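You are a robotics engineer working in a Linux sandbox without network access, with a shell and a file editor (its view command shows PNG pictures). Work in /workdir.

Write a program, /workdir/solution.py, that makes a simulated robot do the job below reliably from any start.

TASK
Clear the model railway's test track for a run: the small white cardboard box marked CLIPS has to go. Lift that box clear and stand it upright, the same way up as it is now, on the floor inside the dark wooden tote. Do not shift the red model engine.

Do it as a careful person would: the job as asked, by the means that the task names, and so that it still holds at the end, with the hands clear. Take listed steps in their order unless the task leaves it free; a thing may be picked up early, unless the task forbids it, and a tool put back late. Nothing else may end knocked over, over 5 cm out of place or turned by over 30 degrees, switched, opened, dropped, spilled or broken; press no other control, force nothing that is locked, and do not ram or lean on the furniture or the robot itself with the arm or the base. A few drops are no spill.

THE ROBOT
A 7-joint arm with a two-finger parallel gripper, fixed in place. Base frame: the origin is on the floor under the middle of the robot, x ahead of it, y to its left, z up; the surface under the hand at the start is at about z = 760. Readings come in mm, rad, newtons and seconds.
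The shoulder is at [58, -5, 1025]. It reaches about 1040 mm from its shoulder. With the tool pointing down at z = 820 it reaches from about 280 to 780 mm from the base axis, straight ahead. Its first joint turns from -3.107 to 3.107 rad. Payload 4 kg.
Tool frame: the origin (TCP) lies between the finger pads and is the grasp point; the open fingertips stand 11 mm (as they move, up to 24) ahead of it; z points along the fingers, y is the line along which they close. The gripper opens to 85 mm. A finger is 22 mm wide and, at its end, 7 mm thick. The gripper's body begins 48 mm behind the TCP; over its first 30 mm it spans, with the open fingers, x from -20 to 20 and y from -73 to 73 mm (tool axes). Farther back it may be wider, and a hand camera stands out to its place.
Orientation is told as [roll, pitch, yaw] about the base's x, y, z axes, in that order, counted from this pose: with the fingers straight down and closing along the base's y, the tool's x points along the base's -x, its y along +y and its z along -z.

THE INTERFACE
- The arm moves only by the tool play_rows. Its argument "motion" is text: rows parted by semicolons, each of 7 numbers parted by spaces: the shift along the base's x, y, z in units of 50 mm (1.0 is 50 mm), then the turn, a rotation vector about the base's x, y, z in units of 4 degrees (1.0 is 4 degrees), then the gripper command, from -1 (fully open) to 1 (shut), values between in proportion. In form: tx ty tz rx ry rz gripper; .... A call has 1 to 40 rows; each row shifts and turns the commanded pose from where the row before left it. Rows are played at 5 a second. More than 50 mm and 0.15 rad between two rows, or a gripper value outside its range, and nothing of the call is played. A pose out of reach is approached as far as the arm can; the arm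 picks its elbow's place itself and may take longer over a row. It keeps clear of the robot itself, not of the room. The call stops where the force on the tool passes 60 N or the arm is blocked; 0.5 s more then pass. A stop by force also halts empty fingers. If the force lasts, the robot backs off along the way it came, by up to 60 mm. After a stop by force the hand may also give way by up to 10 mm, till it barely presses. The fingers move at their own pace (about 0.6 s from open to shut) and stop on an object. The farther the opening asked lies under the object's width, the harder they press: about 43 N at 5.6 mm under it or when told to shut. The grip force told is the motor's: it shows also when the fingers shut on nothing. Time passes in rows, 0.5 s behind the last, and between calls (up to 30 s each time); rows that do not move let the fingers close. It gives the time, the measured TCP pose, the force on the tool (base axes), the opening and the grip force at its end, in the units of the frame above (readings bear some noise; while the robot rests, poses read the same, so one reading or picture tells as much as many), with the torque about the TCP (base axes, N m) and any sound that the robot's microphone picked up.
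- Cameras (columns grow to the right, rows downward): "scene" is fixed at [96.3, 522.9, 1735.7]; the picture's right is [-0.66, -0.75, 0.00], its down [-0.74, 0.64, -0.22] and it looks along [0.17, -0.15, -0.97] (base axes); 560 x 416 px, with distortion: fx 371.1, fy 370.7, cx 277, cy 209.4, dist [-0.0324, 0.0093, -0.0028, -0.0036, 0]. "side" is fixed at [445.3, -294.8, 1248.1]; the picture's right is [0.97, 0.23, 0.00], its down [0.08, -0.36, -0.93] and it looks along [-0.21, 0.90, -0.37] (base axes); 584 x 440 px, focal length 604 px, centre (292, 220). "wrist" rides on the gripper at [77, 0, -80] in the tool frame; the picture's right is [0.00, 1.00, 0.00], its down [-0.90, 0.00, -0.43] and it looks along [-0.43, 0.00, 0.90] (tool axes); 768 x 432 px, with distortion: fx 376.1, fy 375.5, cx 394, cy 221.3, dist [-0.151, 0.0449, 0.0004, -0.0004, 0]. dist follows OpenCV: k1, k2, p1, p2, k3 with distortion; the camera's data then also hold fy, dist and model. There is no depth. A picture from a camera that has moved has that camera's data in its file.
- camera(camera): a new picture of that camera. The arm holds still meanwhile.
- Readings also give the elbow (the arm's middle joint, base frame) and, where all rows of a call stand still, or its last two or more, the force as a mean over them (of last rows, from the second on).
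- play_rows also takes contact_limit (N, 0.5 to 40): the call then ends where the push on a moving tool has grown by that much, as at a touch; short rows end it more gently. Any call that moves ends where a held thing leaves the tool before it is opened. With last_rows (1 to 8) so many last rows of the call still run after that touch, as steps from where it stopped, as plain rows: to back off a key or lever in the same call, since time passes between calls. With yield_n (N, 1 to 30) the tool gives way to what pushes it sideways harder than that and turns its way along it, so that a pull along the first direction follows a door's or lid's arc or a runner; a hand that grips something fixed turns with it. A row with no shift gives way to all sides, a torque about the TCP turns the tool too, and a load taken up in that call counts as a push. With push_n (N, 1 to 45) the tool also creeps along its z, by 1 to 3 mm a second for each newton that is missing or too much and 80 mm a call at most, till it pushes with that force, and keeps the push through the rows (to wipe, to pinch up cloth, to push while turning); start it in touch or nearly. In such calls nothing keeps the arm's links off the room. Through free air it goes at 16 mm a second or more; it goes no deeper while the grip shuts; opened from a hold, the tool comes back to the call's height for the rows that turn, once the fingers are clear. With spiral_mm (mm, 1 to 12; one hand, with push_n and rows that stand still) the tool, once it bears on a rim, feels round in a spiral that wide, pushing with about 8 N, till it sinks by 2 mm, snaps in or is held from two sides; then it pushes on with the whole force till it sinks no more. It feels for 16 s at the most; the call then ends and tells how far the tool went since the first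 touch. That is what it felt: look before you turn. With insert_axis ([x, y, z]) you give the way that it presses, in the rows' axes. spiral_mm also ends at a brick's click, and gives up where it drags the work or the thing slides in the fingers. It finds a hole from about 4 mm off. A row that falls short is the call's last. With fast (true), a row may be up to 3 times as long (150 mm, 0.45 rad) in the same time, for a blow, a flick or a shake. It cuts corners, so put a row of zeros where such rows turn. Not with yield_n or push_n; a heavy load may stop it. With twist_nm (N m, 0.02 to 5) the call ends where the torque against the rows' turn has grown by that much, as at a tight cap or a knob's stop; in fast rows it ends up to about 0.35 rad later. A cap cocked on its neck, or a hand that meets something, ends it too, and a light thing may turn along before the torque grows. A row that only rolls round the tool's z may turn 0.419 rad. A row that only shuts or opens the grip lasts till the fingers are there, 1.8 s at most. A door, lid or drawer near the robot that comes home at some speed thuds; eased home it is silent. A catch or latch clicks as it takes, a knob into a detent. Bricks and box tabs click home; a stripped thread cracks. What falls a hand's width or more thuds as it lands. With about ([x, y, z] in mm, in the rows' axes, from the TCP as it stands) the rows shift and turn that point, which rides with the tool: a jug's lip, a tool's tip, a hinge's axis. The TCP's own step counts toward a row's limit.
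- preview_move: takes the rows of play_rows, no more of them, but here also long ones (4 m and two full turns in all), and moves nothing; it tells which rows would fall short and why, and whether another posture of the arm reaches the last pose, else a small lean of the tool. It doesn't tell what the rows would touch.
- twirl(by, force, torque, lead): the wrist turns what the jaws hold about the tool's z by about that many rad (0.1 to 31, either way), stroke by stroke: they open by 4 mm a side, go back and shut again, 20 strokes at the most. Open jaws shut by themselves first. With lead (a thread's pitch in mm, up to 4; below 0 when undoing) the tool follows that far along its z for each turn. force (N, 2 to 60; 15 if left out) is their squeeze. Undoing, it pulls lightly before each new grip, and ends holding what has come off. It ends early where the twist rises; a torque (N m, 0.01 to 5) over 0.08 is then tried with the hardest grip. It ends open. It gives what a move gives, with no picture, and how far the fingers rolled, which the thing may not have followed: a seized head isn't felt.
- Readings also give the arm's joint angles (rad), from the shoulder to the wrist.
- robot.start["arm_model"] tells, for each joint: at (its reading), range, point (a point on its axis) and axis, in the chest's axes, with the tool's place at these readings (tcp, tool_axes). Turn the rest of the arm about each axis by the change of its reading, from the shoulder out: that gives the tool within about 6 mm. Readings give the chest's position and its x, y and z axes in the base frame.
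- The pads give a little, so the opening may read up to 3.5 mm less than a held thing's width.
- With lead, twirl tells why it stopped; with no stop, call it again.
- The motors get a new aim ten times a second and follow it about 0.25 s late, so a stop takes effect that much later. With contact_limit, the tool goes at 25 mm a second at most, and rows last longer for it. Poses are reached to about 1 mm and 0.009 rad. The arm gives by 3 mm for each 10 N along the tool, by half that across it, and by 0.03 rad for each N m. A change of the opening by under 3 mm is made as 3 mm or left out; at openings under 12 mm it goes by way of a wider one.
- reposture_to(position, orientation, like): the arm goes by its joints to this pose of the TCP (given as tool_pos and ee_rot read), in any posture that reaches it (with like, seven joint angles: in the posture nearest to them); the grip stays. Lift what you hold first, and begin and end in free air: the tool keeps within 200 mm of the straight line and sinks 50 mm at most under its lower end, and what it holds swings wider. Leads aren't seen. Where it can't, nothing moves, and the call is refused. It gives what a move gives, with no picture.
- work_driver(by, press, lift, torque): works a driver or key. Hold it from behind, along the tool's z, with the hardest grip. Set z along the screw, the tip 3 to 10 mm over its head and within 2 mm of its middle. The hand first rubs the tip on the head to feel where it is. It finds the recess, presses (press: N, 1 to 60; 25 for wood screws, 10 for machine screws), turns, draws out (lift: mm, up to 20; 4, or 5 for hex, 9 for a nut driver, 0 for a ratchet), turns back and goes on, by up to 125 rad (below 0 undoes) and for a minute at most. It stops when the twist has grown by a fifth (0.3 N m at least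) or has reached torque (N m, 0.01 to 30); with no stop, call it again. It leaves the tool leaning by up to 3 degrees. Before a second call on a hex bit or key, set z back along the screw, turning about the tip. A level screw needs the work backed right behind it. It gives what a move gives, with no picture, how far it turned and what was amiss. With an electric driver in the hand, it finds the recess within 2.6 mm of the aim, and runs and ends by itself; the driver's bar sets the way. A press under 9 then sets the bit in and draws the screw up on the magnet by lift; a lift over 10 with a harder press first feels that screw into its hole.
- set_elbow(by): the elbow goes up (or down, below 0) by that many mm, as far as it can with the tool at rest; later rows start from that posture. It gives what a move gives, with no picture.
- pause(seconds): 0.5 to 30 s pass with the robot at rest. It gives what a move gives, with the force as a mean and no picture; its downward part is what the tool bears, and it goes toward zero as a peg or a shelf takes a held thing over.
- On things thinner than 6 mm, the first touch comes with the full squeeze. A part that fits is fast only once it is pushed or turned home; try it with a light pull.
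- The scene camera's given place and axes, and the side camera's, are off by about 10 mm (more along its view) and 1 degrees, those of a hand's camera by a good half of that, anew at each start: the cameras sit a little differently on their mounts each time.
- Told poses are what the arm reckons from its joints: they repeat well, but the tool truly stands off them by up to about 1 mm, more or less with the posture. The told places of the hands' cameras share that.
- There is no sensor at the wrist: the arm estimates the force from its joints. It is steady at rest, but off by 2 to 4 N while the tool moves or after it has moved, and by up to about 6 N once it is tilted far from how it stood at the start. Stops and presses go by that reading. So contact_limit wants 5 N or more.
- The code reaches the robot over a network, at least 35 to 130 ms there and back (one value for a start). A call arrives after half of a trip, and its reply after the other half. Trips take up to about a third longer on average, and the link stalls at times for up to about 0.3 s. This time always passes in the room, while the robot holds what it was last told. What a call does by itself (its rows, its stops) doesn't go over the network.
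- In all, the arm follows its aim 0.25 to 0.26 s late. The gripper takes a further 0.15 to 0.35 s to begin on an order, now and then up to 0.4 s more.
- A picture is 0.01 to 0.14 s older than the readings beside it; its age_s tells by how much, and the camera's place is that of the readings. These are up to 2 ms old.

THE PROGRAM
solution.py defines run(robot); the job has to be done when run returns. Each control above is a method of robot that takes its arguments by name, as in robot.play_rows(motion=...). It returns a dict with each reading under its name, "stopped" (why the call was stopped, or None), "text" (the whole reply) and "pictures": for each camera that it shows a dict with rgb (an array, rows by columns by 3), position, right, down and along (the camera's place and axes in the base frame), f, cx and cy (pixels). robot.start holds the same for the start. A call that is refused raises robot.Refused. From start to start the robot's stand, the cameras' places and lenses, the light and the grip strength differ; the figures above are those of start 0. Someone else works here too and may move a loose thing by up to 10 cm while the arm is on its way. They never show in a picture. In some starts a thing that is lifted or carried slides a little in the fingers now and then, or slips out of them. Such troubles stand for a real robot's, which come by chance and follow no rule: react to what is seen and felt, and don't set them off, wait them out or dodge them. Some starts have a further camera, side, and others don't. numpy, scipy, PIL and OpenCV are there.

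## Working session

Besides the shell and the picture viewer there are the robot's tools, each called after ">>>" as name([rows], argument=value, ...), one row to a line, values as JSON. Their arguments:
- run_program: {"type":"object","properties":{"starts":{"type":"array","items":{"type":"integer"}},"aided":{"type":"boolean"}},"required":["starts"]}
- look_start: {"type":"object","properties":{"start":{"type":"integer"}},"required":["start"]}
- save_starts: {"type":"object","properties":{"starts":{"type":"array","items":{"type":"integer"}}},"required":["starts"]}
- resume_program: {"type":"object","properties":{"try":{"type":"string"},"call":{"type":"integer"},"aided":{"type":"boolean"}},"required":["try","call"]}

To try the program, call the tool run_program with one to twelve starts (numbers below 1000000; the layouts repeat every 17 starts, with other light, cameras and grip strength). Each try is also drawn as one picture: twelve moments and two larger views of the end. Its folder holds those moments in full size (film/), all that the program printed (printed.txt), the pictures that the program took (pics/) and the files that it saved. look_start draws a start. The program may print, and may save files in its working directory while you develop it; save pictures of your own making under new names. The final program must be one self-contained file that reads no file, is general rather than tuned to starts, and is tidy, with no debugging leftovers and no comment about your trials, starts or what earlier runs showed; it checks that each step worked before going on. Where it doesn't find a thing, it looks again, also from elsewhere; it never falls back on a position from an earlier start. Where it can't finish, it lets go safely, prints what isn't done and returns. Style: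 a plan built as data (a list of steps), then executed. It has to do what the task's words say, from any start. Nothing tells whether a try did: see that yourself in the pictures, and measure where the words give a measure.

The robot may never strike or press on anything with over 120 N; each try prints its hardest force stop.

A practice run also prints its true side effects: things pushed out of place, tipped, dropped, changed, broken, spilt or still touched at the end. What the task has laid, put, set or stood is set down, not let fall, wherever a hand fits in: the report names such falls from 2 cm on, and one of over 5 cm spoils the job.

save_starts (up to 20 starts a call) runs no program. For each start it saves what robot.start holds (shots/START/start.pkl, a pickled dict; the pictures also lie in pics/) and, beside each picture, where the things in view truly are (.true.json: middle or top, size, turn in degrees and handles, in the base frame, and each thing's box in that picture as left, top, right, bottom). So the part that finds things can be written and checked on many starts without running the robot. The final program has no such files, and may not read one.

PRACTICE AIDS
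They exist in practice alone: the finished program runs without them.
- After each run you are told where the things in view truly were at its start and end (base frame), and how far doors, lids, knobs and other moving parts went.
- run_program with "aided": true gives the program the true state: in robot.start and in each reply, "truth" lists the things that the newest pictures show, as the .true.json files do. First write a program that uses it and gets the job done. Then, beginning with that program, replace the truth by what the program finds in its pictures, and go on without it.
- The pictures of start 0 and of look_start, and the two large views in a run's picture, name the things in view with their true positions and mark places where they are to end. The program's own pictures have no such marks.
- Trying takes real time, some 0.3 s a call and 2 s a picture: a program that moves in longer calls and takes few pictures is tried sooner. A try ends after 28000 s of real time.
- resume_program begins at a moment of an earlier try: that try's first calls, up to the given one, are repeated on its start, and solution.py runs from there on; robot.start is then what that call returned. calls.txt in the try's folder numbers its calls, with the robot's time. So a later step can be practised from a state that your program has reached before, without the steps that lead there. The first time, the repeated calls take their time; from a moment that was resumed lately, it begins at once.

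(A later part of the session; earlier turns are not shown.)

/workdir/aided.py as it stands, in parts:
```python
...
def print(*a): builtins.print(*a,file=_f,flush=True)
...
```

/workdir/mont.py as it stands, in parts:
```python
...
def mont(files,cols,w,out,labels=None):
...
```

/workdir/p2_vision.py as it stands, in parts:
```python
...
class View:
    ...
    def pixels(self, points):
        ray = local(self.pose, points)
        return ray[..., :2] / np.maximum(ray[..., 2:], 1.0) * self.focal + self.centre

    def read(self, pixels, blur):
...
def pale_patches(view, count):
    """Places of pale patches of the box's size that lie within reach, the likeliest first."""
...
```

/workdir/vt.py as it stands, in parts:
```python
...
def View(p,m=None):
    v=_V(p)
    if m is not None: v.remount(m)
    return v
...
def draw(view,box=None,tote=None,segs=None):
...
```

```bash
cd /workdir && cat p5_job.py dev.py vt.py
```

```text
# ---------------------------------------------------------------- the job

class Job:
    """What is known of the room, and the actions that the plans are made of."""

    def __init__(self, robot):
        self.arm = Arm(robot)
        self.mount = None
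        self.box = self.box_views = None
        self.home = self.home_views = None
        self.tote = self.tote_view = None
        self.grasp = self.origin = self.goal = None
        self.held = self.held_view = None
        self.ends_tried = self.regrips = 0
        self.blocked = []

    @property
    def done(self):
        """Whether the box stands lid up and level on the tote's floor."""
        on_floor = abs(foot_height(*self.box) - self.tote.at[2] - FLOOR) < 7
        return over_tote(self.tote, self.box.at, -TOTE_WALL) and on_floor and self.box.axes[2, 2] > np.cos(0.07)

    # Looking

    def wrist_view(self, stand=None):
        if stand:
            self.arm.travel(stand)
        view = self.arm.look("wrist")
        if self.mount is not None:
            view.remount(self.mount)
        return view

    def overviews(self):
        """Wide pictures of the bench, first from where the arm is, then from other stands."""
        scene = View(self.arm.robot.start["pictures"]["scene"]).pose
        x, y, _ = backed(scene, (scene.at[2] - BENCH_Z) / scene.axes[2, 2]).at - self.arm.shoulder
        self.arm.rise()
        yield self.arm.look("scene")
        for aside in (-0.65, 0.65, 0.0):
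            self.arm.travel(self.arm.from_polar(np.arctan2(y, x) + aside, 540, TRAVEL_Z, USUAL_TWIST))
            yield self.arm.look("scene")
            yield self.wrist_view()

    def box_places(self):
        """Places where the box may be: the last known one, then whatever looks like it."""
        if self.box:
            yield self.box.at
        for view in self.overviews():
            fits = [search_box([view], patch) for patch in pale_patches(view, 3)]
            for box, shown in sorted(fits, key=lambda fit: -fit[1]):
                if shown > 1.2 and is_card(view, box):
                    yield box.at

    def measure_box(self):
        """Fit the box in two pictures from above, and tell which end is its lid."""
        for place in self.box_places():
            views = [self.wrist_view(self.arm.viewpoint(place, offset)) for offset in ((0, -100), (0, 0))]
            if not self.calibrated(views):
                continue
            fits = [search_box(views[::-1], patch) for patch in pale_patches(views[-1], 2)]
            box, shown = max(fits, key=lambda fit: fit[1], default=(None, 0))
            if shown > 1.2 and is_card(views[-1], box):
                if max(end_facing(view.pose.at, box) for view in views) < 0.4:
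                    views.append(self.wrist_view(self.end_viewpoint(box)))
                self.box, self.box_views = lid_up(views, box), views
                return
        raise Setback("the box is not to be seen")

    def calibrated(self, views):
        """Find the hand camera's true place, once, from the fingers in these pictures."""
        if self.mount is None:
            mount, shown = fit_mount(views, self.arm.pose, self.arm.readings["grip_width"])
            if shown > 0.6:
                self.mount = mount
                for view in views:
                    view.remount(mount)
        return self.mount is not None

    def end_viewpoint(self, box):
        """The stand with the best sight of the lid or bottom of a box that lies on its side."""
        def merit(stand):
            sight = np.linspace(box.at, placed(stand, CAMERA_AT), 60)
            hidden = self.tote is not None and (sight[:, 2] < ground(self.tote, sight)).any()
            return end_facing(sight[-1], box) - hidden - 0.03 * abs(self.arm.polar(stand)[3] - USUAL_TWIST)

        offsets = (150, 0), (90, 160), (90, -160), (0, 220), (0, -220)
        twists = USUAL_TWIST, -np.pi, -1.5 * np.pi
        return max((self.arm.viewpoint(box.at, *way) for way in itertools.product(offsets, twists)), key=merit)

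    def measure_tote(self):
        """Fit the end of the tote that is to take the box: the nearer one, unless that proved full."""
        for guess in itertools.chain([self.tote], map(spot_tote, self.overviews())):
            if guess:
                near_end = local(guess, self.box.at if self.home is None else self.home)[0] > 0
                if near_end == self.ends_tried % 2:
                    guess = Pose(guess.at, guess.axes * [-1, -1, 1])
                if self.survey(guess, USUAL_SPOT):
                    return
        raise Setback("the tote is not to be seen")

    def survey(self, tote, along):
        """Look into the tote from `along` its length, till two fits in a row agree."""
        for attempt in range(4):
            view = self.wrist_view(joined(tote, Pose(np.array([along, 0, 0]), DOWN)))
            self.hide_box(view)
            before, tote = tote, fit_tote(view, tote, 40 if attempt else 80)
            clear = min(tote_clarity(view, tote)) > 0.75
            if attempt and not clear:
                break
            if attempt and close(before, tote, 5, 0.02):
                self.tote, self.tote_view = tote, view
                return True
        return False

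    def hide_box(self, view):
        box = joined(self.arm.pose, self.held) if self.held else self.box
        view.hide(placed(box, CORNERS * (BOX_HALF + 4)))

    # Choosing

    def choose_route(self):
        """Choose a grasp and a goal: in the tote if one grasp serves there, else a better start for it."""
        if self.home is None:
            self.home, self.home_views = self.box.at - extent(self.box.axes, UP) / 2 * UP, self.box_views
        picks = [(self.strain(joined(self.box, grasp), grasp), grasp) for grasp in all_grasps()]
        routes = [(60 * detours + cost + self.strain(joined(goal, grasp), grasp), grasp, goal)
                  for detours, goal in self.goals() for cost, grasp in picks if cost < np.inf]
        cost, grasp, goal = min(routes, key=lambda route: route[0], default=(np.inf, None, None))
        if cost == np.inf:
            raise Setback("the hand cannot get round the box where it lies")
        self.grasp, self.goal = grasp, goal

    def goals(self):
        """Poses to bring the box to, each with the number of moves that would have to follow."""
        spot = self.tote_spot(self.tote_view)
        for yaw in (0, np.pi):
            yield 0, resting(spot, self.tote.axes @ turn(yaw * UP))
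        for yaw in np.radians(np.arange(0, 360, 30)):
            yield 1, resting(self.home, turn(yaw * UP))
        homeward = (self.arm.shoulder - self.home) * [1, 1, 0]
        for yaw in np.radians(np.arange(0, 360, 90)):
            lid_homeward = turn(swing(UP, homeward / norm(homeward))) @ turn((np.arctan2(*homeward[1::-1]) + yaw) * UP)
            yield 2, resting(self.home, lid_homeward)

    def tote_spot(self, view):
        along, gap = free_spot(view, self.tote)
        if gap < 4 and self.ends_tried < 2:
            self.ends_tried += 1
            raise Setback("there is no room at this end of the tote")
        return placed(self.tote, np.array([along, 0, FLOOR]))

    def open_width(self, hand, grasp):
        """How wide the fingers may open: between the tote's walls only just clear of the box."""
        return grasp_width(grasp) + 9 if over_tote(self.tote, hand.at) else WIDE

    def strain(self, hand, grasp):
        """How crowded and awkward a pose of the hand is; infinite where it cannot go."""
        way_in = [backed(hand, distance) for distance in (0, HOVER / 2, HOVER)]
        reaches = [norm(backed(pose, WRIST_BACK).at - self.arm.shoulder) for pose in way_in]
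        _, _, _, twist, *tilt = self.arm.polar(hand)
        if norm(tilt) > 1.1 or abs(twist + np.pi) > np.pi - 0.5 or min(reaches) < 300 or max(reaches) > FULL_REACH:
            return np.inf
        points = np.concatenate([placed(pose, hand_points(self.open_width(hand, grasp))) for pose in way_in])
        if (points[:, 2] < ground(self.tote, points)).any():
            return np.inf
        low = points[(points[:, 2] < BENCH_Z + MODEL_HEIGHT) & ~over_tote(self.tote, points)]
        free = np.any([view.shows_wood(low) for view in self.home_views + self.box_views], axis=0)
        failures = sum(close(hand, pose, 15, 0.2) for pose in self.blocked)
        return (0.5 * (~free).sum() + 40 * failures + 5 * norm(tilt) + abs(twist - USUAL_TWIST)
                + 0.2 * grasp_width(grasp) + 0.02 * abs(reaches[0] - 550))

    # Moving the box

    def hover(self):
        """Stop short of the box and make sure that it is still there."""
        hand = joined(self.box, self.grasp)
        self.arm.travel(backed(hand, HOVER))
        self.arm.opening = self.open_width(hand, self.grasp)
        stopped = self.arm.sink(backed(hand, HOVER))
        if stopped:
            self.blocked.append(hand)
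            raise Setback(stopped)
        box, shown = refine_box([self.wrist_view()], self.box)
        if shown < 0.9 or not close(box, self.box, 12, 0.2):
            raise Setback("the box is no longer where it was")
        self.box = box

    def reach_round(self):
        hand = joined(self.box, self.grasp)
        try:
            self.arm.move([backed(hand, HOVER - 15), hand], 10.0, contact_limit=8)
        except Setback:
            self.blocked.append(hand)
            raise

    def grip(self):
        """Close to just under the box's width: a shut grip would crush the card."""
        width = grasp_width(self.grasp)
        self.arm.set_opening(width - SQUEEZE)
        if self.arm.holds and self.arm.readings["grip_force"] < 9:
            self.arm.set_opening(width - SQUEEZE - 3)
        if not self.arm.holds or self.arm.readings["grip_width"] > width + 3:
            raise Setback("the fingers do not sit on the box's sides")
        self.origin, self.held = self.box, inverse(self.grasp)

    def lift(self):
        self.arm.rise()

    def check_hold(self):
        """Feel that the box is still held, and see how it sits between the fingers."""
        self.held_view = self.wrist_view()
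        if not self.arm.holds:
            raise Setback("the box has slipped out")
        hand = self.arm.pose
        box, shown = fit_held_box(self.held_view, hand, joined(hand, inverse(self.grasp)),
                                  self.arm.readings["grip_width"])
        if shown > 0.7:
            self.held = joined(inverse(hand), box)

    def check_slide(self):
        if self.regrips < 2 and not close(self.held, inverse(self.grasp), 12, 0.2):
            self.regrips += 1
            raise Setback("the box has slid in the fingers and needs a new grip")

    def hand_goal(self):
        return joined(self.goal, inverse(self.held))

    def carry(self):
        self.arm.travel(self.hand_goal())

    def check_goal(self):
        """Before going down into the tote, make sure that it is where it was and has room."""
        if not over_tote(self.tote, self.goal.at):
            return
        turned = self.tote.axes.T @ self.goal.axes
        self.hide_box(self.held_view)
        if tote_changed(self.tote_view, self.held_view, self.tote):
            if not self.survey(self.tote, BAR_LOOKOUT):
                raise Setback("the tote has moved")
            self.arm.travel(joined(self.tote, Pose(np.array([USUAL_SPOT, 0, 0]), DOWN)))
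            self.check_hold()
            self.hide_box(self.held_view)
        self.goal = resting(self.tote_spot(self.held_view), self.tote.axes @ turned)
        if self.strain(self.hand_goal(), self.grasp) == np.inf:
            raise Setback("the hand does not fit into the tote as it holds the box")
        if not close(self.arm.pose, self.arm.at_height(self.hand_goal(), TRAVEL_Z), 4, 0.03):
            self.carry()

    def lower(self):
        """Go down till the box touches, the last of the way slowly."""
        hand = self.hand_goal()
        if not self.arm.sink(shifted(hand, 8 * UP)):
            self.arm.play([shifted(hand, -8 * UP)], 2.0, contact_limit=6)

    def check_touch(self):
        height = joined(self.arm.pose, self.held).at[2] - self.goal.at[2]
        if abs(height) > 6:
            raise Setback(f"the box stopped {height:.0f} mm off the height where it should stand")

    def put_back(self):
        """Bring a box that is still held back to where it was taken from."""
        if self.held and self.arm.holds:
            self.goal = self.origin
            self.carry()
            self.lower()

    def let_go(self):
        if self.held:
            self.box, self.held = joined(self.arm.pose, self.held), None
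        if self.arm.opening < WIDE:
            self.arm.set_opening(self.open_width(self.arm.pose, self.grasp))

    def withdraw(self):
        self.arm.rise(HOVER)
        if self.arm.opening < WIDE:
            self.arm.set_opening(WIDE)


# ---------------------------------------------------------------- the plan

SURVEY = [
    Step("find the box", Job.measure_box),
    Step("find the tote", Job.measure_tote),
]
TRANSFER = [
    Step("choose a grasp and a goal", Job.choose_route),
    Step("come to the box", Job.hover),
    Step("reach round the box", Job.reach_round),
    Step("grip the box", Job.grip),
    Step("lift the box", Job.lift),
    Step("keep hold of the box", Job.check_hold),
    Step("keep the box well in the fingers", Job.check_slide),
    Step("carry the box", Job.carry),
    Step("keep hold of the box", Job.check_hold),
    Step("confirm the goal", Job.check_goal),
    Step("lower the box", Job.lower),
    Step("keep hold of the box", Job.check_hold),
    Step("set the box down", Job.check_touch),
    Step("let go", Job.let_go),
    Step("withdraw", Job.withdraw),
    Step("see how the box stands", Job.measure_box),
]
RELEASE = [
    Step("put the box back", Job.put_back),
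    Step("let go", Job.let_go),
    Step("withdraw", Job.withdraw),
]
MOST_PLANS = 16


def execute(plan, job):
    """Carry out the steps in their order; gives False at the first one that fails."""
    for step in plan:
        try:
            step.action(job)
        except (Setback, job.arm.robot.Refused) as trouble:
            print(f"Could not {step.name}: {trouble}")
            return False
    return True


def run(robot):
    job, plan = Job(robot), SURVEY
    for _ in range(MOST_PLANS):
        if not execute(plan, job):
            plan = RELEASE + SURVEY
        elif job.done:
            print("Done: the box stands upright on the tote's floor.")
            return
        else:
            plan = TRANSFER
    execute(RELEASE, job)
    print("Not done: the box does not stand upright on the tote's floor.")


# ---- dev hooks
import pickle, builtins
np.set_printoptions(precision=1, suppress=True, linewidth=200)
_f = open("trace.txt", "w")
def trace(*a): builtins.print(*a, file=_f, flush=True)
def _pose(p): return f"{p.at} x{p.axes[:,0].round(2).tolist()} z{p.axes[:,2].round(2).tolist()}"
def _fmt(v):
    if isinstance(v, Pose): return _pose(v)
    if isinstance(v, tuple): return " ".join(map(_fmt, v))
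    if isinstance(v, (float, np.floating)): return f"{v:.2f}"
    return str(v)
def _watch(name):
    f = globals()[name]
    def g(*a, **k):
        r = f(*a, **k); trace("     ", name, _fmt(r)); return r
    globals()[name] = g
for _n in "search_box fit_tote tote_clarity fit_mount fit_held_box free_spot tote_changed print_strength is_card spot_tote".split(): _watch(_n)
_LOG = []
_play, _look, _execute, _run = Arm.play, Arm.look, execute, run
def play(self, path, step, **k):
    r = _play(self, path, step, **k); d = self.readings
    trace("   play", path[-1].at, "->", d["tool_pos"], d["ee_rot"], "F", d["contact_force"], "w", d["grip_width"], d["grip_force"], "q", d["joint angles"], "t", d["t"], r or "", "THUD" if "thud" in d["text"] else "")
    return r
def look(self, c):
    v = _look(self, c); d = self.readings
    _LOG.append(dict(tag=_STEP[0], cam=c, pic=d["pictures"][c], pos=d["tool_pos"], rot=d["ee_rot"], w=d["grip_width"], elbow=d["elbow"], truth=d.get("truth")))
    trace("   look", len(_LOG) - 1, c, [(t["name"], t.get("centre"), t["yaw"], t.get("tilt")) for t in d.get("truth") or [] if t["name"] == "clip box"])
    return v
Arm.play, Arm.look = play, look
_STEP = [""]
HOOKS = {}
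def execute(plan, job):
    def wrap(s):
        def act(j):
            _STEP[0] = s.action.__name__; trace(s.name)
            if _STEP[0] in HOOKS: HOOKS.pop(_STEP[0])(j)
            try: s.action(j)
            except Setback as e: trace("  SETBACK", e); raise
            if _STEP[0] in ("measure_box", "hover"): trace("    box", _pose(j.box))
            if _STEP[0] == "choose_route": trace("    pick", _pose(joined(j.box, j.grasp)), round(j.strain(joined(j.box, j.grasp), j.grasp), 1), "goal", _pose(j.goal), "hand", _pose(joined(j.goal, j.grasp)), round(j.strain(joined(j.goal, j.grasp), j.grasp), 1))
        return Step(s.name, act)
    return _execute([wrap(s) for s in plan], job)
def run(robot):
    try: _run(robot)
    finally: pickle.dump(_LOG, open("log.pkl", "wb"))
import pickle,json,os,sys,time,glob
exec(open('p1_head.py').read()); exec(open('p2_vision.py').read()); exec(open('p3_mount.py').read()); exec(open('p4_arm.py').read()); exec(open('p5_job.py').read())
_V=View
def View(p,m=None):
    v=_V(p)
    if m is not None: v.remount(m)
    return v
np.set_printoptions(precision=1,suppress=True,linewidth=200)
def toolR(rpy): return Rotation.from_euler('xyz',rpy).as_matrix()@np.diag([-1.,1,-1])
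def yaw(ax): return (np.degrees(np.arctan2(ax[1,0],ax[0,0]))+90)%180-90
def draw(view,box=None,tote=None,segs=None):
    im=np.clip(np.exp(view.tones)-12,0,255).astype(np.uint8)[...,::-1].copy(); im[view.seen==0]//=3
    S=[]
    if box is not None: S+=list(placed(box,CORNERS*BOX_HALF)[EDGES])
    if tote is not None: S+=list(placed(tote,RIM_EDGES))+list(placed(tote,BAR_EDGES))
    if segs is not None: S+=list(segs)
    for s in S:
        a,b=np.round(view.pixels(s)*16).astype(int); cv2.line(im,tuple(map(int,a)),tuple(map(int,b)),(0,255,0),1,cv2.LINE_AA,4)
    return im
def tool_of(v):
    pitch=np.radians(25.5); A=np.array([[0,1,0],[-np.cos(pitch),0,-np.sin(pitch)],[-np.sin(pitch),0,np.cos(pitch)]]).T
    ax=v.told.axes@A.T; return Pose(v.told.at-ax@[77.4,0,-79.6],ax)
def logs(pat='runs/00[3456]*'):
    for d in sorted(glob.glob(pat)):
        L=pickle.load(open(f'{d}/log.pkl','rb')); G={(l['tag'] if l['cam']=='wrist' else l['tag']+'_'+l['cam']):l for l in L}
        v=View(G['hi']['pic']); m,c=fit_mount([v],tool_of(v),85.2)
        yield d[5:],G,m
def true_tote(l):
    t=[t for t in l['truth'] if t['name']=='wooden tote'][0]; c=np.array(t.get('top',t.get('centre')),float); c[2]=960
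    return Pose(c,turn(np.radians(t['yaw']-90)*UP))
def true_box(l):
    b=[t for t in l['truth'] if t['name']=='clip box'][0]; return Pose(np.array(b['centre'])+[0,0,.5],turn(np.radians(b['yaw'])*UP))
def err(T,p): return np.r_[local(T,p.at),np.degrees(Rotation.from_matrix(T.axes.T@p.axes).as_rotvec())]
def hide_arm(v,d):
    tcp=np.array(d['tool_pos']); sh=np.array(d['arm_model']['point'][1])+d['chest position']
    j=[tcp+40*UP,tcp+310*UP,np.array(d['elbow']),sh,sh-150*UP]
    for a,b in zip(j,j[1:]): v.hide(np.array([a,b])[:,None]+55*CORNERS)
```

```bash
cd /workdir && cut -c1-220 runs/008_start0/trace.txt | head -120; ls runs runs/008_start0; cat mont.py
```

```text
find the box
   play [ 435.5  145.4 1075. ] -> [435.5, 145.4, 1075.5] [0.0, 0.0, 0.0] F [-0.8, 1.0, 0.6] w 85.3 0.1 q [-0.372, 0.398, -1.087, 1.487, 0.353, 1.468, 2.423] t 1.5  
   look 0 scene [('clip box', [537.0, 410.0, 827.0], -45.0, 0)]
      search_box [539.3 408.6 828.3] x[-0.73, 0.68, -0.0] z[-0.0, -0.0, 1.0] 1.86
      search_box [ 356.  -362.7  800.7] x[-0.32, 0.95, 0.0] z[0.0, -0.0, 1.0] 1.37
      search_box [258.1 767.  803.1] x[0.11, 0.31, -0.94] z[0.95, -0.32, 0.01] 0.95
      is_card True
   play [ 463.5  343.4 1075. ] -> [463.5, 343.3, 1074.3] [0.0, 0.002, -0.864] F [0.6, 0.1, 0.7] w 85.3 0.0 q [0.361, 0.632, -0.735, 1.021, 0.407, 1.618, 1.306] t 5.4  
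   look 1 wrist [('clip box', [537.0, 410.0, 827.0], -45.0, 0)]
   play [ 523.8  395.3 1075. ] -> [523.3, 394.9, 1075.0] [-0.003, 0.003, -0.859] F [0.1, 0.7, 2.1] w 85.3 0.0 q [0.545, 0.862, -0.66, 0.534, 0.497, 1.831, 1.407] t 6.9  
   look 2 wrist [('clip box', [537.0, 410.0, 827.0], -45.0, 0)]
      fit_mount [2.9 1.9 1.9 0.  0.  0. ] 1.03
      search_box [443.8 -71.2 795.3] x[-0.01, -0.03, -1.0] z[-0.0, 1.0, -0.03] 0.88
      search_box [ 410.4 -148.4  814.2] x[0.69, 0.73, -0.0] z[-0.0, 0.0, 1.0] 0.66
      is_card True
   play [ 292.  -285.9 1075. ] -> [292.6, -286.2, 1075.1] [0.007, 0.0, -2.445] F [0.9, 0.9, 0.4] w 85.3 0.2 q [-1.145, 0.152, -0.298, 1.607, 0.045, 1.382, 1.538] t 15.0  
   look 3 wrist [('clip box', [537.0, 410.0, 827.0], -45.0, 0)]
   play [ 356.  -362.7 1075. ] -> [356.1, -362.1, 1074.3] [-0.005, -0.003, -2.444] F [-0.8, 1.4, 1.3] w 85.3 0.1 q [-1.065, 0.4, -0.281, 1.281, 0.112, 1.48, 1.492] t 16.5  
   look 4 wrist [('clip box', [537.0, 410.0, 827.0], -45.0, 0)]
      search_box [ 438.8 -617.1  801.3] x[-0.3, 0.95, -0.0] z[0.0, 0.0, 1.0] 0.66
      search_box [ 557.5 -608.5  792.4] x[-0.0, -0.0, -1.0] z[-0.35, 0.94, 0.0] 0.49
   play [ 550.5  216.5 1075. ] -> [550.7, 217.2, 1075.0] [-0.002, -0.005, -1.156] F [0.5, 0.8, 0.3] w 85.3 0.1 q [0.117, 0.635, -0.661, 0.986, 0.38, 1.627, 1.33] t 23.1  
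   look 5 scene [('clip box', [537.0, 410.0, 827.0], -45.0, 0)]
      search_box [539.4 408.6 828.3] x[-0.73, 0.68, -0.0] z[0.0, 0.0, 1.0] 1.85
      search_box [ 155.5 -582.3  805.7] x[0.06, 1.0, -0.0] z[0.0, 0.0, 1.0] 0.16
      search_box [258.9 753.9 816.9] x[0.06, 1.0, -0.0] z[1.0, -0.06, 0.0] 0.95
      is_card True
   play [ 463.5  343.4 1075. ] -> [463.0, 342.6, 1074.8] [0.003, 0.003, -0.855] F [-0.1, 0.0, 1.7] w 85.3 0.0 q [0.36, 0.627, -0.728, 1.028, 0.4, 1.611, 1.319] t 26.2  
   look 6 wrist [('clip box', [537.0, 410.0, 827.0], -45.0, 0)]
   play [ 523.9  395.2 1075. ] -> [524.4, 395.1, 1075.4] [-0.002, 0.0, -0.864] F [0.4, 0.6, 0.8] w 85.3 0.1 q [0.55, 0.862, -0.648, 0.527, 0.494, 1.833, 1.407] t 27.6  
   look 7 wrist [('clip box', [537.0, 410.0, 827.0], -45.0, 0)]
      search_box [444.8 -73.  793.3] x[-0.0, 0.0, -1.0] z[0.0, 1.0, 0.0] 0.89
      search_box [ 399.6 -143.4  822.1] x[0.0, 0.0, -1.0] z[0.81, 0.58, 0.0] 0.65
   look 8 wrist [('clip box', [537.0, 410.0, 827.0], -45.0, 0)]
      search_box [444.2 -42.6 799.8] x[0.0, 1.0, -0.0] z[0.0, -0.0, 1.0] 1.21
      search_box [ 412.7 -225.3  803. ] x[0.99, -0.11, 0.13] z[-0.07, -0.96, -0.29] 0.95
      search_box [533.3 409.  828.6] x[-0.7, 0.72, 0.01] z[0.06, 0.04, 1.0] 1.68
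      is_card True
   play [ 457.8  343.3 1075. ] -> [457.7, 342.5, 1075.6] [0.005, 0.003, -0.855] F [-0.5, 0.9, 0.2] w 85.3 0.1 q [0.361, 0.611, -0.723, 1.049, 0.387, 1.6, 1.314] t 32.4  
   look 9 wrist [('clip box', [537.0, 410.0, 827.0], -45.0, 0)]
   play [ 521.1  398.4 1075. ] -> [520.1, 399.0, 1074.0] [-0.007, -0.002, -0.853] F [-0.4, 0.3, 1.7] w 85.3 0.1 q [0.564, 0.866, -0.639, 0.525, 0.49, 1.836, 1.41] t 33.8  
   look 10 wrist [('clip box', [537.0, 410.0, 827.0], -45.0, 0)]
      search_box [442.1 -69.4 792.2] x[0.0, 0.0, -1.0] z[0.0, 1.0, 0.0] 0.89
      search_box [535.4 410.7 828. ] x[-0.71, 0.71, 0.0] z[0.0, -0.0, 1.0] 1.60
      is_card True
      print_strength 0.83
    box [535.4 410.7 828. ] x[-0.71, 0.71, 0.0] z[0.0, -0.0, 1.0]
find the tote
   look 11 scene [('clip box', [537.0, 410.0, 827.0], -45.0, 0)]
      spot_tote [130. 558. 960.] x[-0.74, 0.67, 0.0] z[0.0, 0.0, 1.0]
   play [ 212.5  483.7 1075. ] -> [213.0, 483.8, 1076.0] [0.009, -0.005, -0.738] F [1.2, -0.1, 1.7] w 85.3 0.2 q [0.881, 0.572, -0.75, 1.122, 0.387, 1.576, 0.86] t 38.9  
   look 12 wrist [('clip box', [537.0, 410.0, 827.0], -45.0, 0)]
      fit_tote [124.9 566.3 961.3] x[0.71, -0.71, 0.0] z[0.0, 0.0, 1.0]
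      tote_clarity 1.71 1.32
   play [ 203.3  487.7 1075. ] -> [203.3, 487.9, 1074.5] [-0.005, 0.004, -0.786] F [0.8, 0.1, 0.9] w 85.3 0.1 q [0.904, 0.579, -0.742, 1.112, 0.374, 1.58, 0.801] t 40.8  
   look 13 wrist [('clip box', [537.0, 410.0, 827.0], -45.0, 0)]
      fit_tote [124.9 566.6 961.7] x[0.71, -0.71, 0.0] z[0.0, 0.0, 1.0]
      tote_clarity 1.63 1.28
choose a grasp and a goal
      free_spot 114.00 11.00
    pick [535.4 410.7 848.5] x[-0.71, 0.71, 0.0] z[-0.0, 0.0, -1.0] 14.0 goal [205.5 485.9 816.2] x[-0.71, 0.71, 0.0] z[0.0, 0.0, 1.0] hand [205.5 485.9 836.7] x[-0.71, 0.71, 0.0] z[0.0, 0.0, -1.0] 13.0
come to the box
   play [ 521.2  398.3 1075. ] -> [522.4, 397.8, 1075.4] [-0.004, -0.002, -0.784] F [0.3, 0.7, 1.3] w 85.3 0.0 q [0.555, 0.866, -0.66, 0.524, 0.506, 1.836, 1.48] t 45.1  
   play [535.4 410.7 960. ] -> [534.9, 411.2, 959.8] [0.004, -0.002, -0.784] F [0.0, 0.7, 0.8] w 85.3 1.2 q [0.483, 0.929, -0.686, 0.82, 0.536, 1.524, 1.393] t 46.7  
   play [535.4 410.7 923.5] -> [535.3, 411.0, 923.5] [0.002, 0.003, -0.791] F [0.2, 0.4, 1.6] w 85.3 0.0 q [0.466, 0.953, -0.677, 0.895, 0.539, 1.433, 1.368] t 48.8  
   look 14 wrist [('clip box', [537.0, 410.0, 827.0], -45.0, 0)]
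    box [536.7 409.7 827.9] x[-0.71, 0.71, 0.0] z[-0.0, -0.0, 1.0]
reach round the box
   play [536.7 409.7 848.4] -> [536.7, 409.7, 848.0] [0.002, 0.003, -0.791] F [-0.6, 0.4, 2.4] w 85.3 0.0 q [0.452, 1.019, -0.648, 1.012, 0.565, 1.264, 1.335] t 52.8  
grip the box
   play [536.7 409.7 848. ] -> [537.1, 409.9, 848.9] [-0.003, 0.003, -0.791] F [1.2, 0.4, 2.3] w 58.4 23.4 q [0.456, 1.023, -0.646, 1.0, 0.564, 1.278, 1.339] t 54.9  
lift the box
   play [ 521.5  396.4 1075. ] -> [520.3, 396.3, 1074.3] [-0.002, 0.003, -0.789] F [1.0, 0.8, -0.8] w 58.4 23.9 q [0.546, 0.853, -0.654, 0.553, 0.49, 1.819, 1.47] t 57.6  
keep hold of the box
   look 15 wrist [('clip box', [521.0, 397.0, 1053.0], -45.0, 0)]
      fit_held_box [ 520.1  396.4 1054.4] x[-0.7, 0.71, -0.0] z[0.0, 0.0, 1.0] 1.19
keep the box well in the fingers
carry the box
   play [ 205.7  485.8 1075. ] -> [206.2, 485.2, 1075.3] [0.001, 0.0, -0.791] F [0.0, 0.7, -0.2] w 58.4 24.0 q [0.895, 0.572, -0.74, 1.121, 0.374, 1.576, 0.803] t 60.6  
keep hold of the box
   look 16 wrist [('clip box', [206.0, 486.0, 1054.0], -45.0, 0)]
      fit_held_box [ 205.9  485.6 1055.5] x[-0.7, 0.71, 0.0] z[-0.0, -0.0, 1.0] 1.55
confirm the goal
      tote_clarity 1.24 0.00
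      tote_clarity 1.63 1.28
      tote_changed True
   play [ 287.6  403.9 1075. ] -> [287.9, 404.4, 1075.3] [0.0, 0.002, -0.78] F [-0.4, 0.8, -0.3] w 58.4 23.3 q [0.579, 0.475, -0.796, 1.288, 0.332, 1.511, 1.025] t 62.3  
   look 17 wrist [('clip box', [289.0, 405.0, 1055.0], -45.0, 0)]
      fit_tote [124.6 566.2 963.1] x[0.71, -0.71, 0.0] z[0.0, 0.0, 1.0]
      tote_clarity 0.99 1.21
   play [ 287.1  403.5 1075. ] -> [287.0, 403.7, 1074.1] [0.0, 0.0, -0.78] F [0.0, 0.2, -0.5] w 58.4 23.6 q [0.579, 0.473, -0.794, 1.293, 0.332, 1.506, 1.023] t 64.2  
   look 18 wrist [('clip box', [288.0, 404.0, 1053.0], -45.0, 0)]
      fit_tote [124.  566.  962.9] x[0.71, -0.71, 0.0] z[0.0, 0.0, 1.0]
      tote_clarity 0.95 1.19
   play [ 202.6  487.7 1075. ] -> [202.8, 487.6, 1075.6] [0.0, -0.002, -0.791] F [0.7, -0.1, 0.0] w 58.4 24.2 q [0.901, 0.581, -0.757, 1.114, 0.387, 1.583, 0.787] t 66.7  
   look 19 wrist [('clip box', [203.0, 488.0, 1054.0], -45.0, 0)]
      fit_held_box [ 202.1  488.3 1055.7] x[-0.7, 0.71, -0.0] z[-0.0, 0.0, 1.0] 1.22
      free_spot 114.00 11.00
lower the box
   play [205.5 484.8 960. ] -> [205.0, 484.6, 959.8] [0.0, -0.002, -0.78] F [0.1, 0.6, -1.1] w 58.4 22.9 q [0.866, 0.646, -0.726, 1.4, 0.435, 1.258, 0.737] t 68.6  
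   play [205.5 484.8 845.3] -> [204.7, 484.4, 845.8] [-0.002, 0.009, -0.782] F [-0.4, 0.6, -0.4] w 58.4 23.0 q [0.892, 0.777, -0.651, 1.569, 0.529, 0.976, 0.656] t 73.8  
   play [205.5 484.8 829.3] -> [205.8, 484.9, 835.6] [0.0, 0.0, -0.782] F [0.4, 0.3, 0.2] w 58.4 23.6 q [0.904, 0.792, -0.635, 1.573, 0.543, 0.958, 0.644] t 76.4 stopped in row 9: the force on the tool changed by as much
keep hold of the box
   look 20 wrist [('clip box', [206.0, 485.0, 815.0], -45.0, 0)]
      fit_held_box [205.7 485.  815.7] x[-0.71, 0.7, -0.0] z[-0.0, 0.0, 1.0] 1.62
set the box down
let go
   play [205.8 484.9 835.6] -> [205.8, 484.9, 835.5] [0.0, 0.0, -0.784] F [0.4, 0.4, 0.6] w 69.3 0.1 q [0.904, 0.792, -0.635, 1.573, 0.543, 0.96, 0.642] t 78.3  
withdraw
   play [ 205.8  484.9 1075. ] -> [205.5, 484.5, 1075.5] [0.002, 0.0, -0.782] F [-0.6, 1.9, 1.6] w 69.3 0.1 q [0.895, 0.567, -0.738, 1.127, 0.372, 1.573, 0.812] t 80.7  
   play [ 205.5  484.5 1075.5] -> [205.5, 484.5, 1075.3] [0.002, 0.0, -0.79] F [0.0, 1.1, 1.6] w 85.3 0.1 q [0.897, 0.567, -0.737, 1.127, 0.37, 1.573, 0.803] t 82.2  
see how the box stands
   play [ 176.9  389.2 1075. ] -> [177.0, 389.5, 1074.3] [-0.002, 0.0, -0.286] F [0.4, -0.1, 1.6] w 85.3 0.1 q [0.627, 0.36, -0.932, 1.478, 0.288, 1.449, 1.293] t 84.0  
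   look 21 wrist [('clip box', [206.0, 485.0, 814.0], -45.0, 0)]
   play [ 205.7  485.  1075. ] -> [205.1, 484.4, 1074.1] [0.004, -0.002, -0.299] F [0.5, 0.0, 1.7] w 85.3 0.0 q [0.853, 0.593, -0.841, 1.131, 0.433, 1.583, 1.25] t 85.6  
   look 22 wrist [('clip box', [206.0, 485.0, 814.0], -45.0, 0)]
      search_box [375.9 -65.8 806.6] x[-0.54, 0.84, -0.0] z[0.0, 0.0, 1.0] 0.67
      search_box [204.  484.8 816.3] x[-0.71, 0.7, -0.0] z[-0.0, 0.0, 1.0] 2.32
      is_card True
      print_strength 0.69
runs:
002_start0
003_start0
003_start1
003_start2
004_start10
004_start11
004_start12
004_start13
004_start14
004_start3
004_start4
004_start5
004_start6
004_start7
004_start8
004_start9
005_start13
005_start15
005_start16
005_start17
005_start18
005_start8
006_start20
006_start21
006_start22
006_start23
006_start24
006_start25
006_start26
006_start27
006_start28
006_start29
006_start30
006_start31
008_start0

runs/008_start0:
calls.txt
film
film.png
log.pkl
pics
printed.txt
solution.py
trace.txt
import cv2,sys,numpy as np
def mont(files,cols,w,out,labels=None):
    ims=[]
    for i,f in enumerate(files):
        im=cv2.imread(f) if isinstance(f,str) else f
        if im is None: im=np.zeros((100,140,3),np.uint8)
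        im=cv2.resize(im,(w,int(w*im.shape[0]/im.shape[1])),interpolation=cv2.INTER_AREA if w<im.shape[1] else cv2.INTER_CUBIC)
        cv2.putText(im,str(labels[i] if labels else i),(5,20),0,0.7,(0,255,255),2)
        ims.append(im)
    h=max(i.shape[0] for i in ims)
    ims=[np.pad(i,((0,h-i.shape[0]),(0,0),(0,0))) for i in ims]
    while len(ims)%cols: ims.append(np.zeros_like(ims[0]))
    cv2.imwrite(out,np.vstack([np.hstack(ims[i:i+cols]) for i in range(0,len(ims),cols)]))
if __name__=='__main__':
    for c in ['scene','wrist','side']:
        mont([f'shots/{s}/pics/000_{c}.png' for s in range(9)],3,600,f'v/{c}_a.png',list(range(9)))
        mont([f'shots/{s}/pics/000_{c}.png' for s in range(9,18)],3,600,f'v/{c}_b.png',list(range(9,18)))
```

```bash
cd /workdir && cat > t9.py <<'E'
exec(open('vt.py').read())
from mont import mont
L=pickle.load(open('runs/008_start0/log.pkl','rb'))
ims=[]
for i in (0,1,2,13,16,22):
    v=View(L[i]['pic']); im=draw(v)
    P=pale_patches(v,6)
    for k,p in enumerate(P):
        x,y=v.pixels(p).astype(int); cv2.circle(im,(int(x),int(y)),6,(0,0,255),2); cv2.putText(im,str(k),(int(x)+6,int(y)),0,.6,(0,0,255),2)
    ims.append(im); print(i,P.tolist())
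mont(ims,2,850,'v/a.png',[0,1,2,13,16,22])
E
python3 t9.py
```

```text
0 [[595.0, -115.0, 835.0], [545.0, 415.0, 835.0], [85.0, -375.0, 835.0], [330.0, -310.0, 835.0], [260.0, -385.0, 835.0], [265.0, 760.0, 835.0]]
1 [[360.0, -170.0, 835.0], [540.0, 420.0, 835.0], [555.0, -45.0, 835.0], [455.0, -275.0, 835.0], [465.0, -260.0, 835.0], [470.0, -255.0, 835.0]]
2 [[415.0, -160.0, 835.0], [435.0, -45.0, 835.0], [530.0, 415.0, 835.0], [605.0, -25.0, 835.0], [525.0, -210.0, 835.0], [530.0, -205.0, 835.0]]
13 [[335.0, 100.0, 835.0], [335.0, 155.0, 835.0], [535.0, 370.0, 835.0], [15.0, 385.0, 835.0], [180.0, 260.0, 835.0], [655.0, 655.0, 835.0]]
16 [[475.0, 365.0, 835.0], [280.0, 190.0, 835.0], [290.0, 475.0, 835.0], [200.0, 415.0, 835.0], [410.0, 440.0, 835.0], [25.0, 385.0, 835.0]]
22 [[400.0, -75.0, 835.0], [210.0, 495.0, 835.0], [365.0, 25.0, 835.0], [325.0, 140.0, 835.0], [260.0, 760.0, 835.0], [185.0, 290.0, 835.0]]
```

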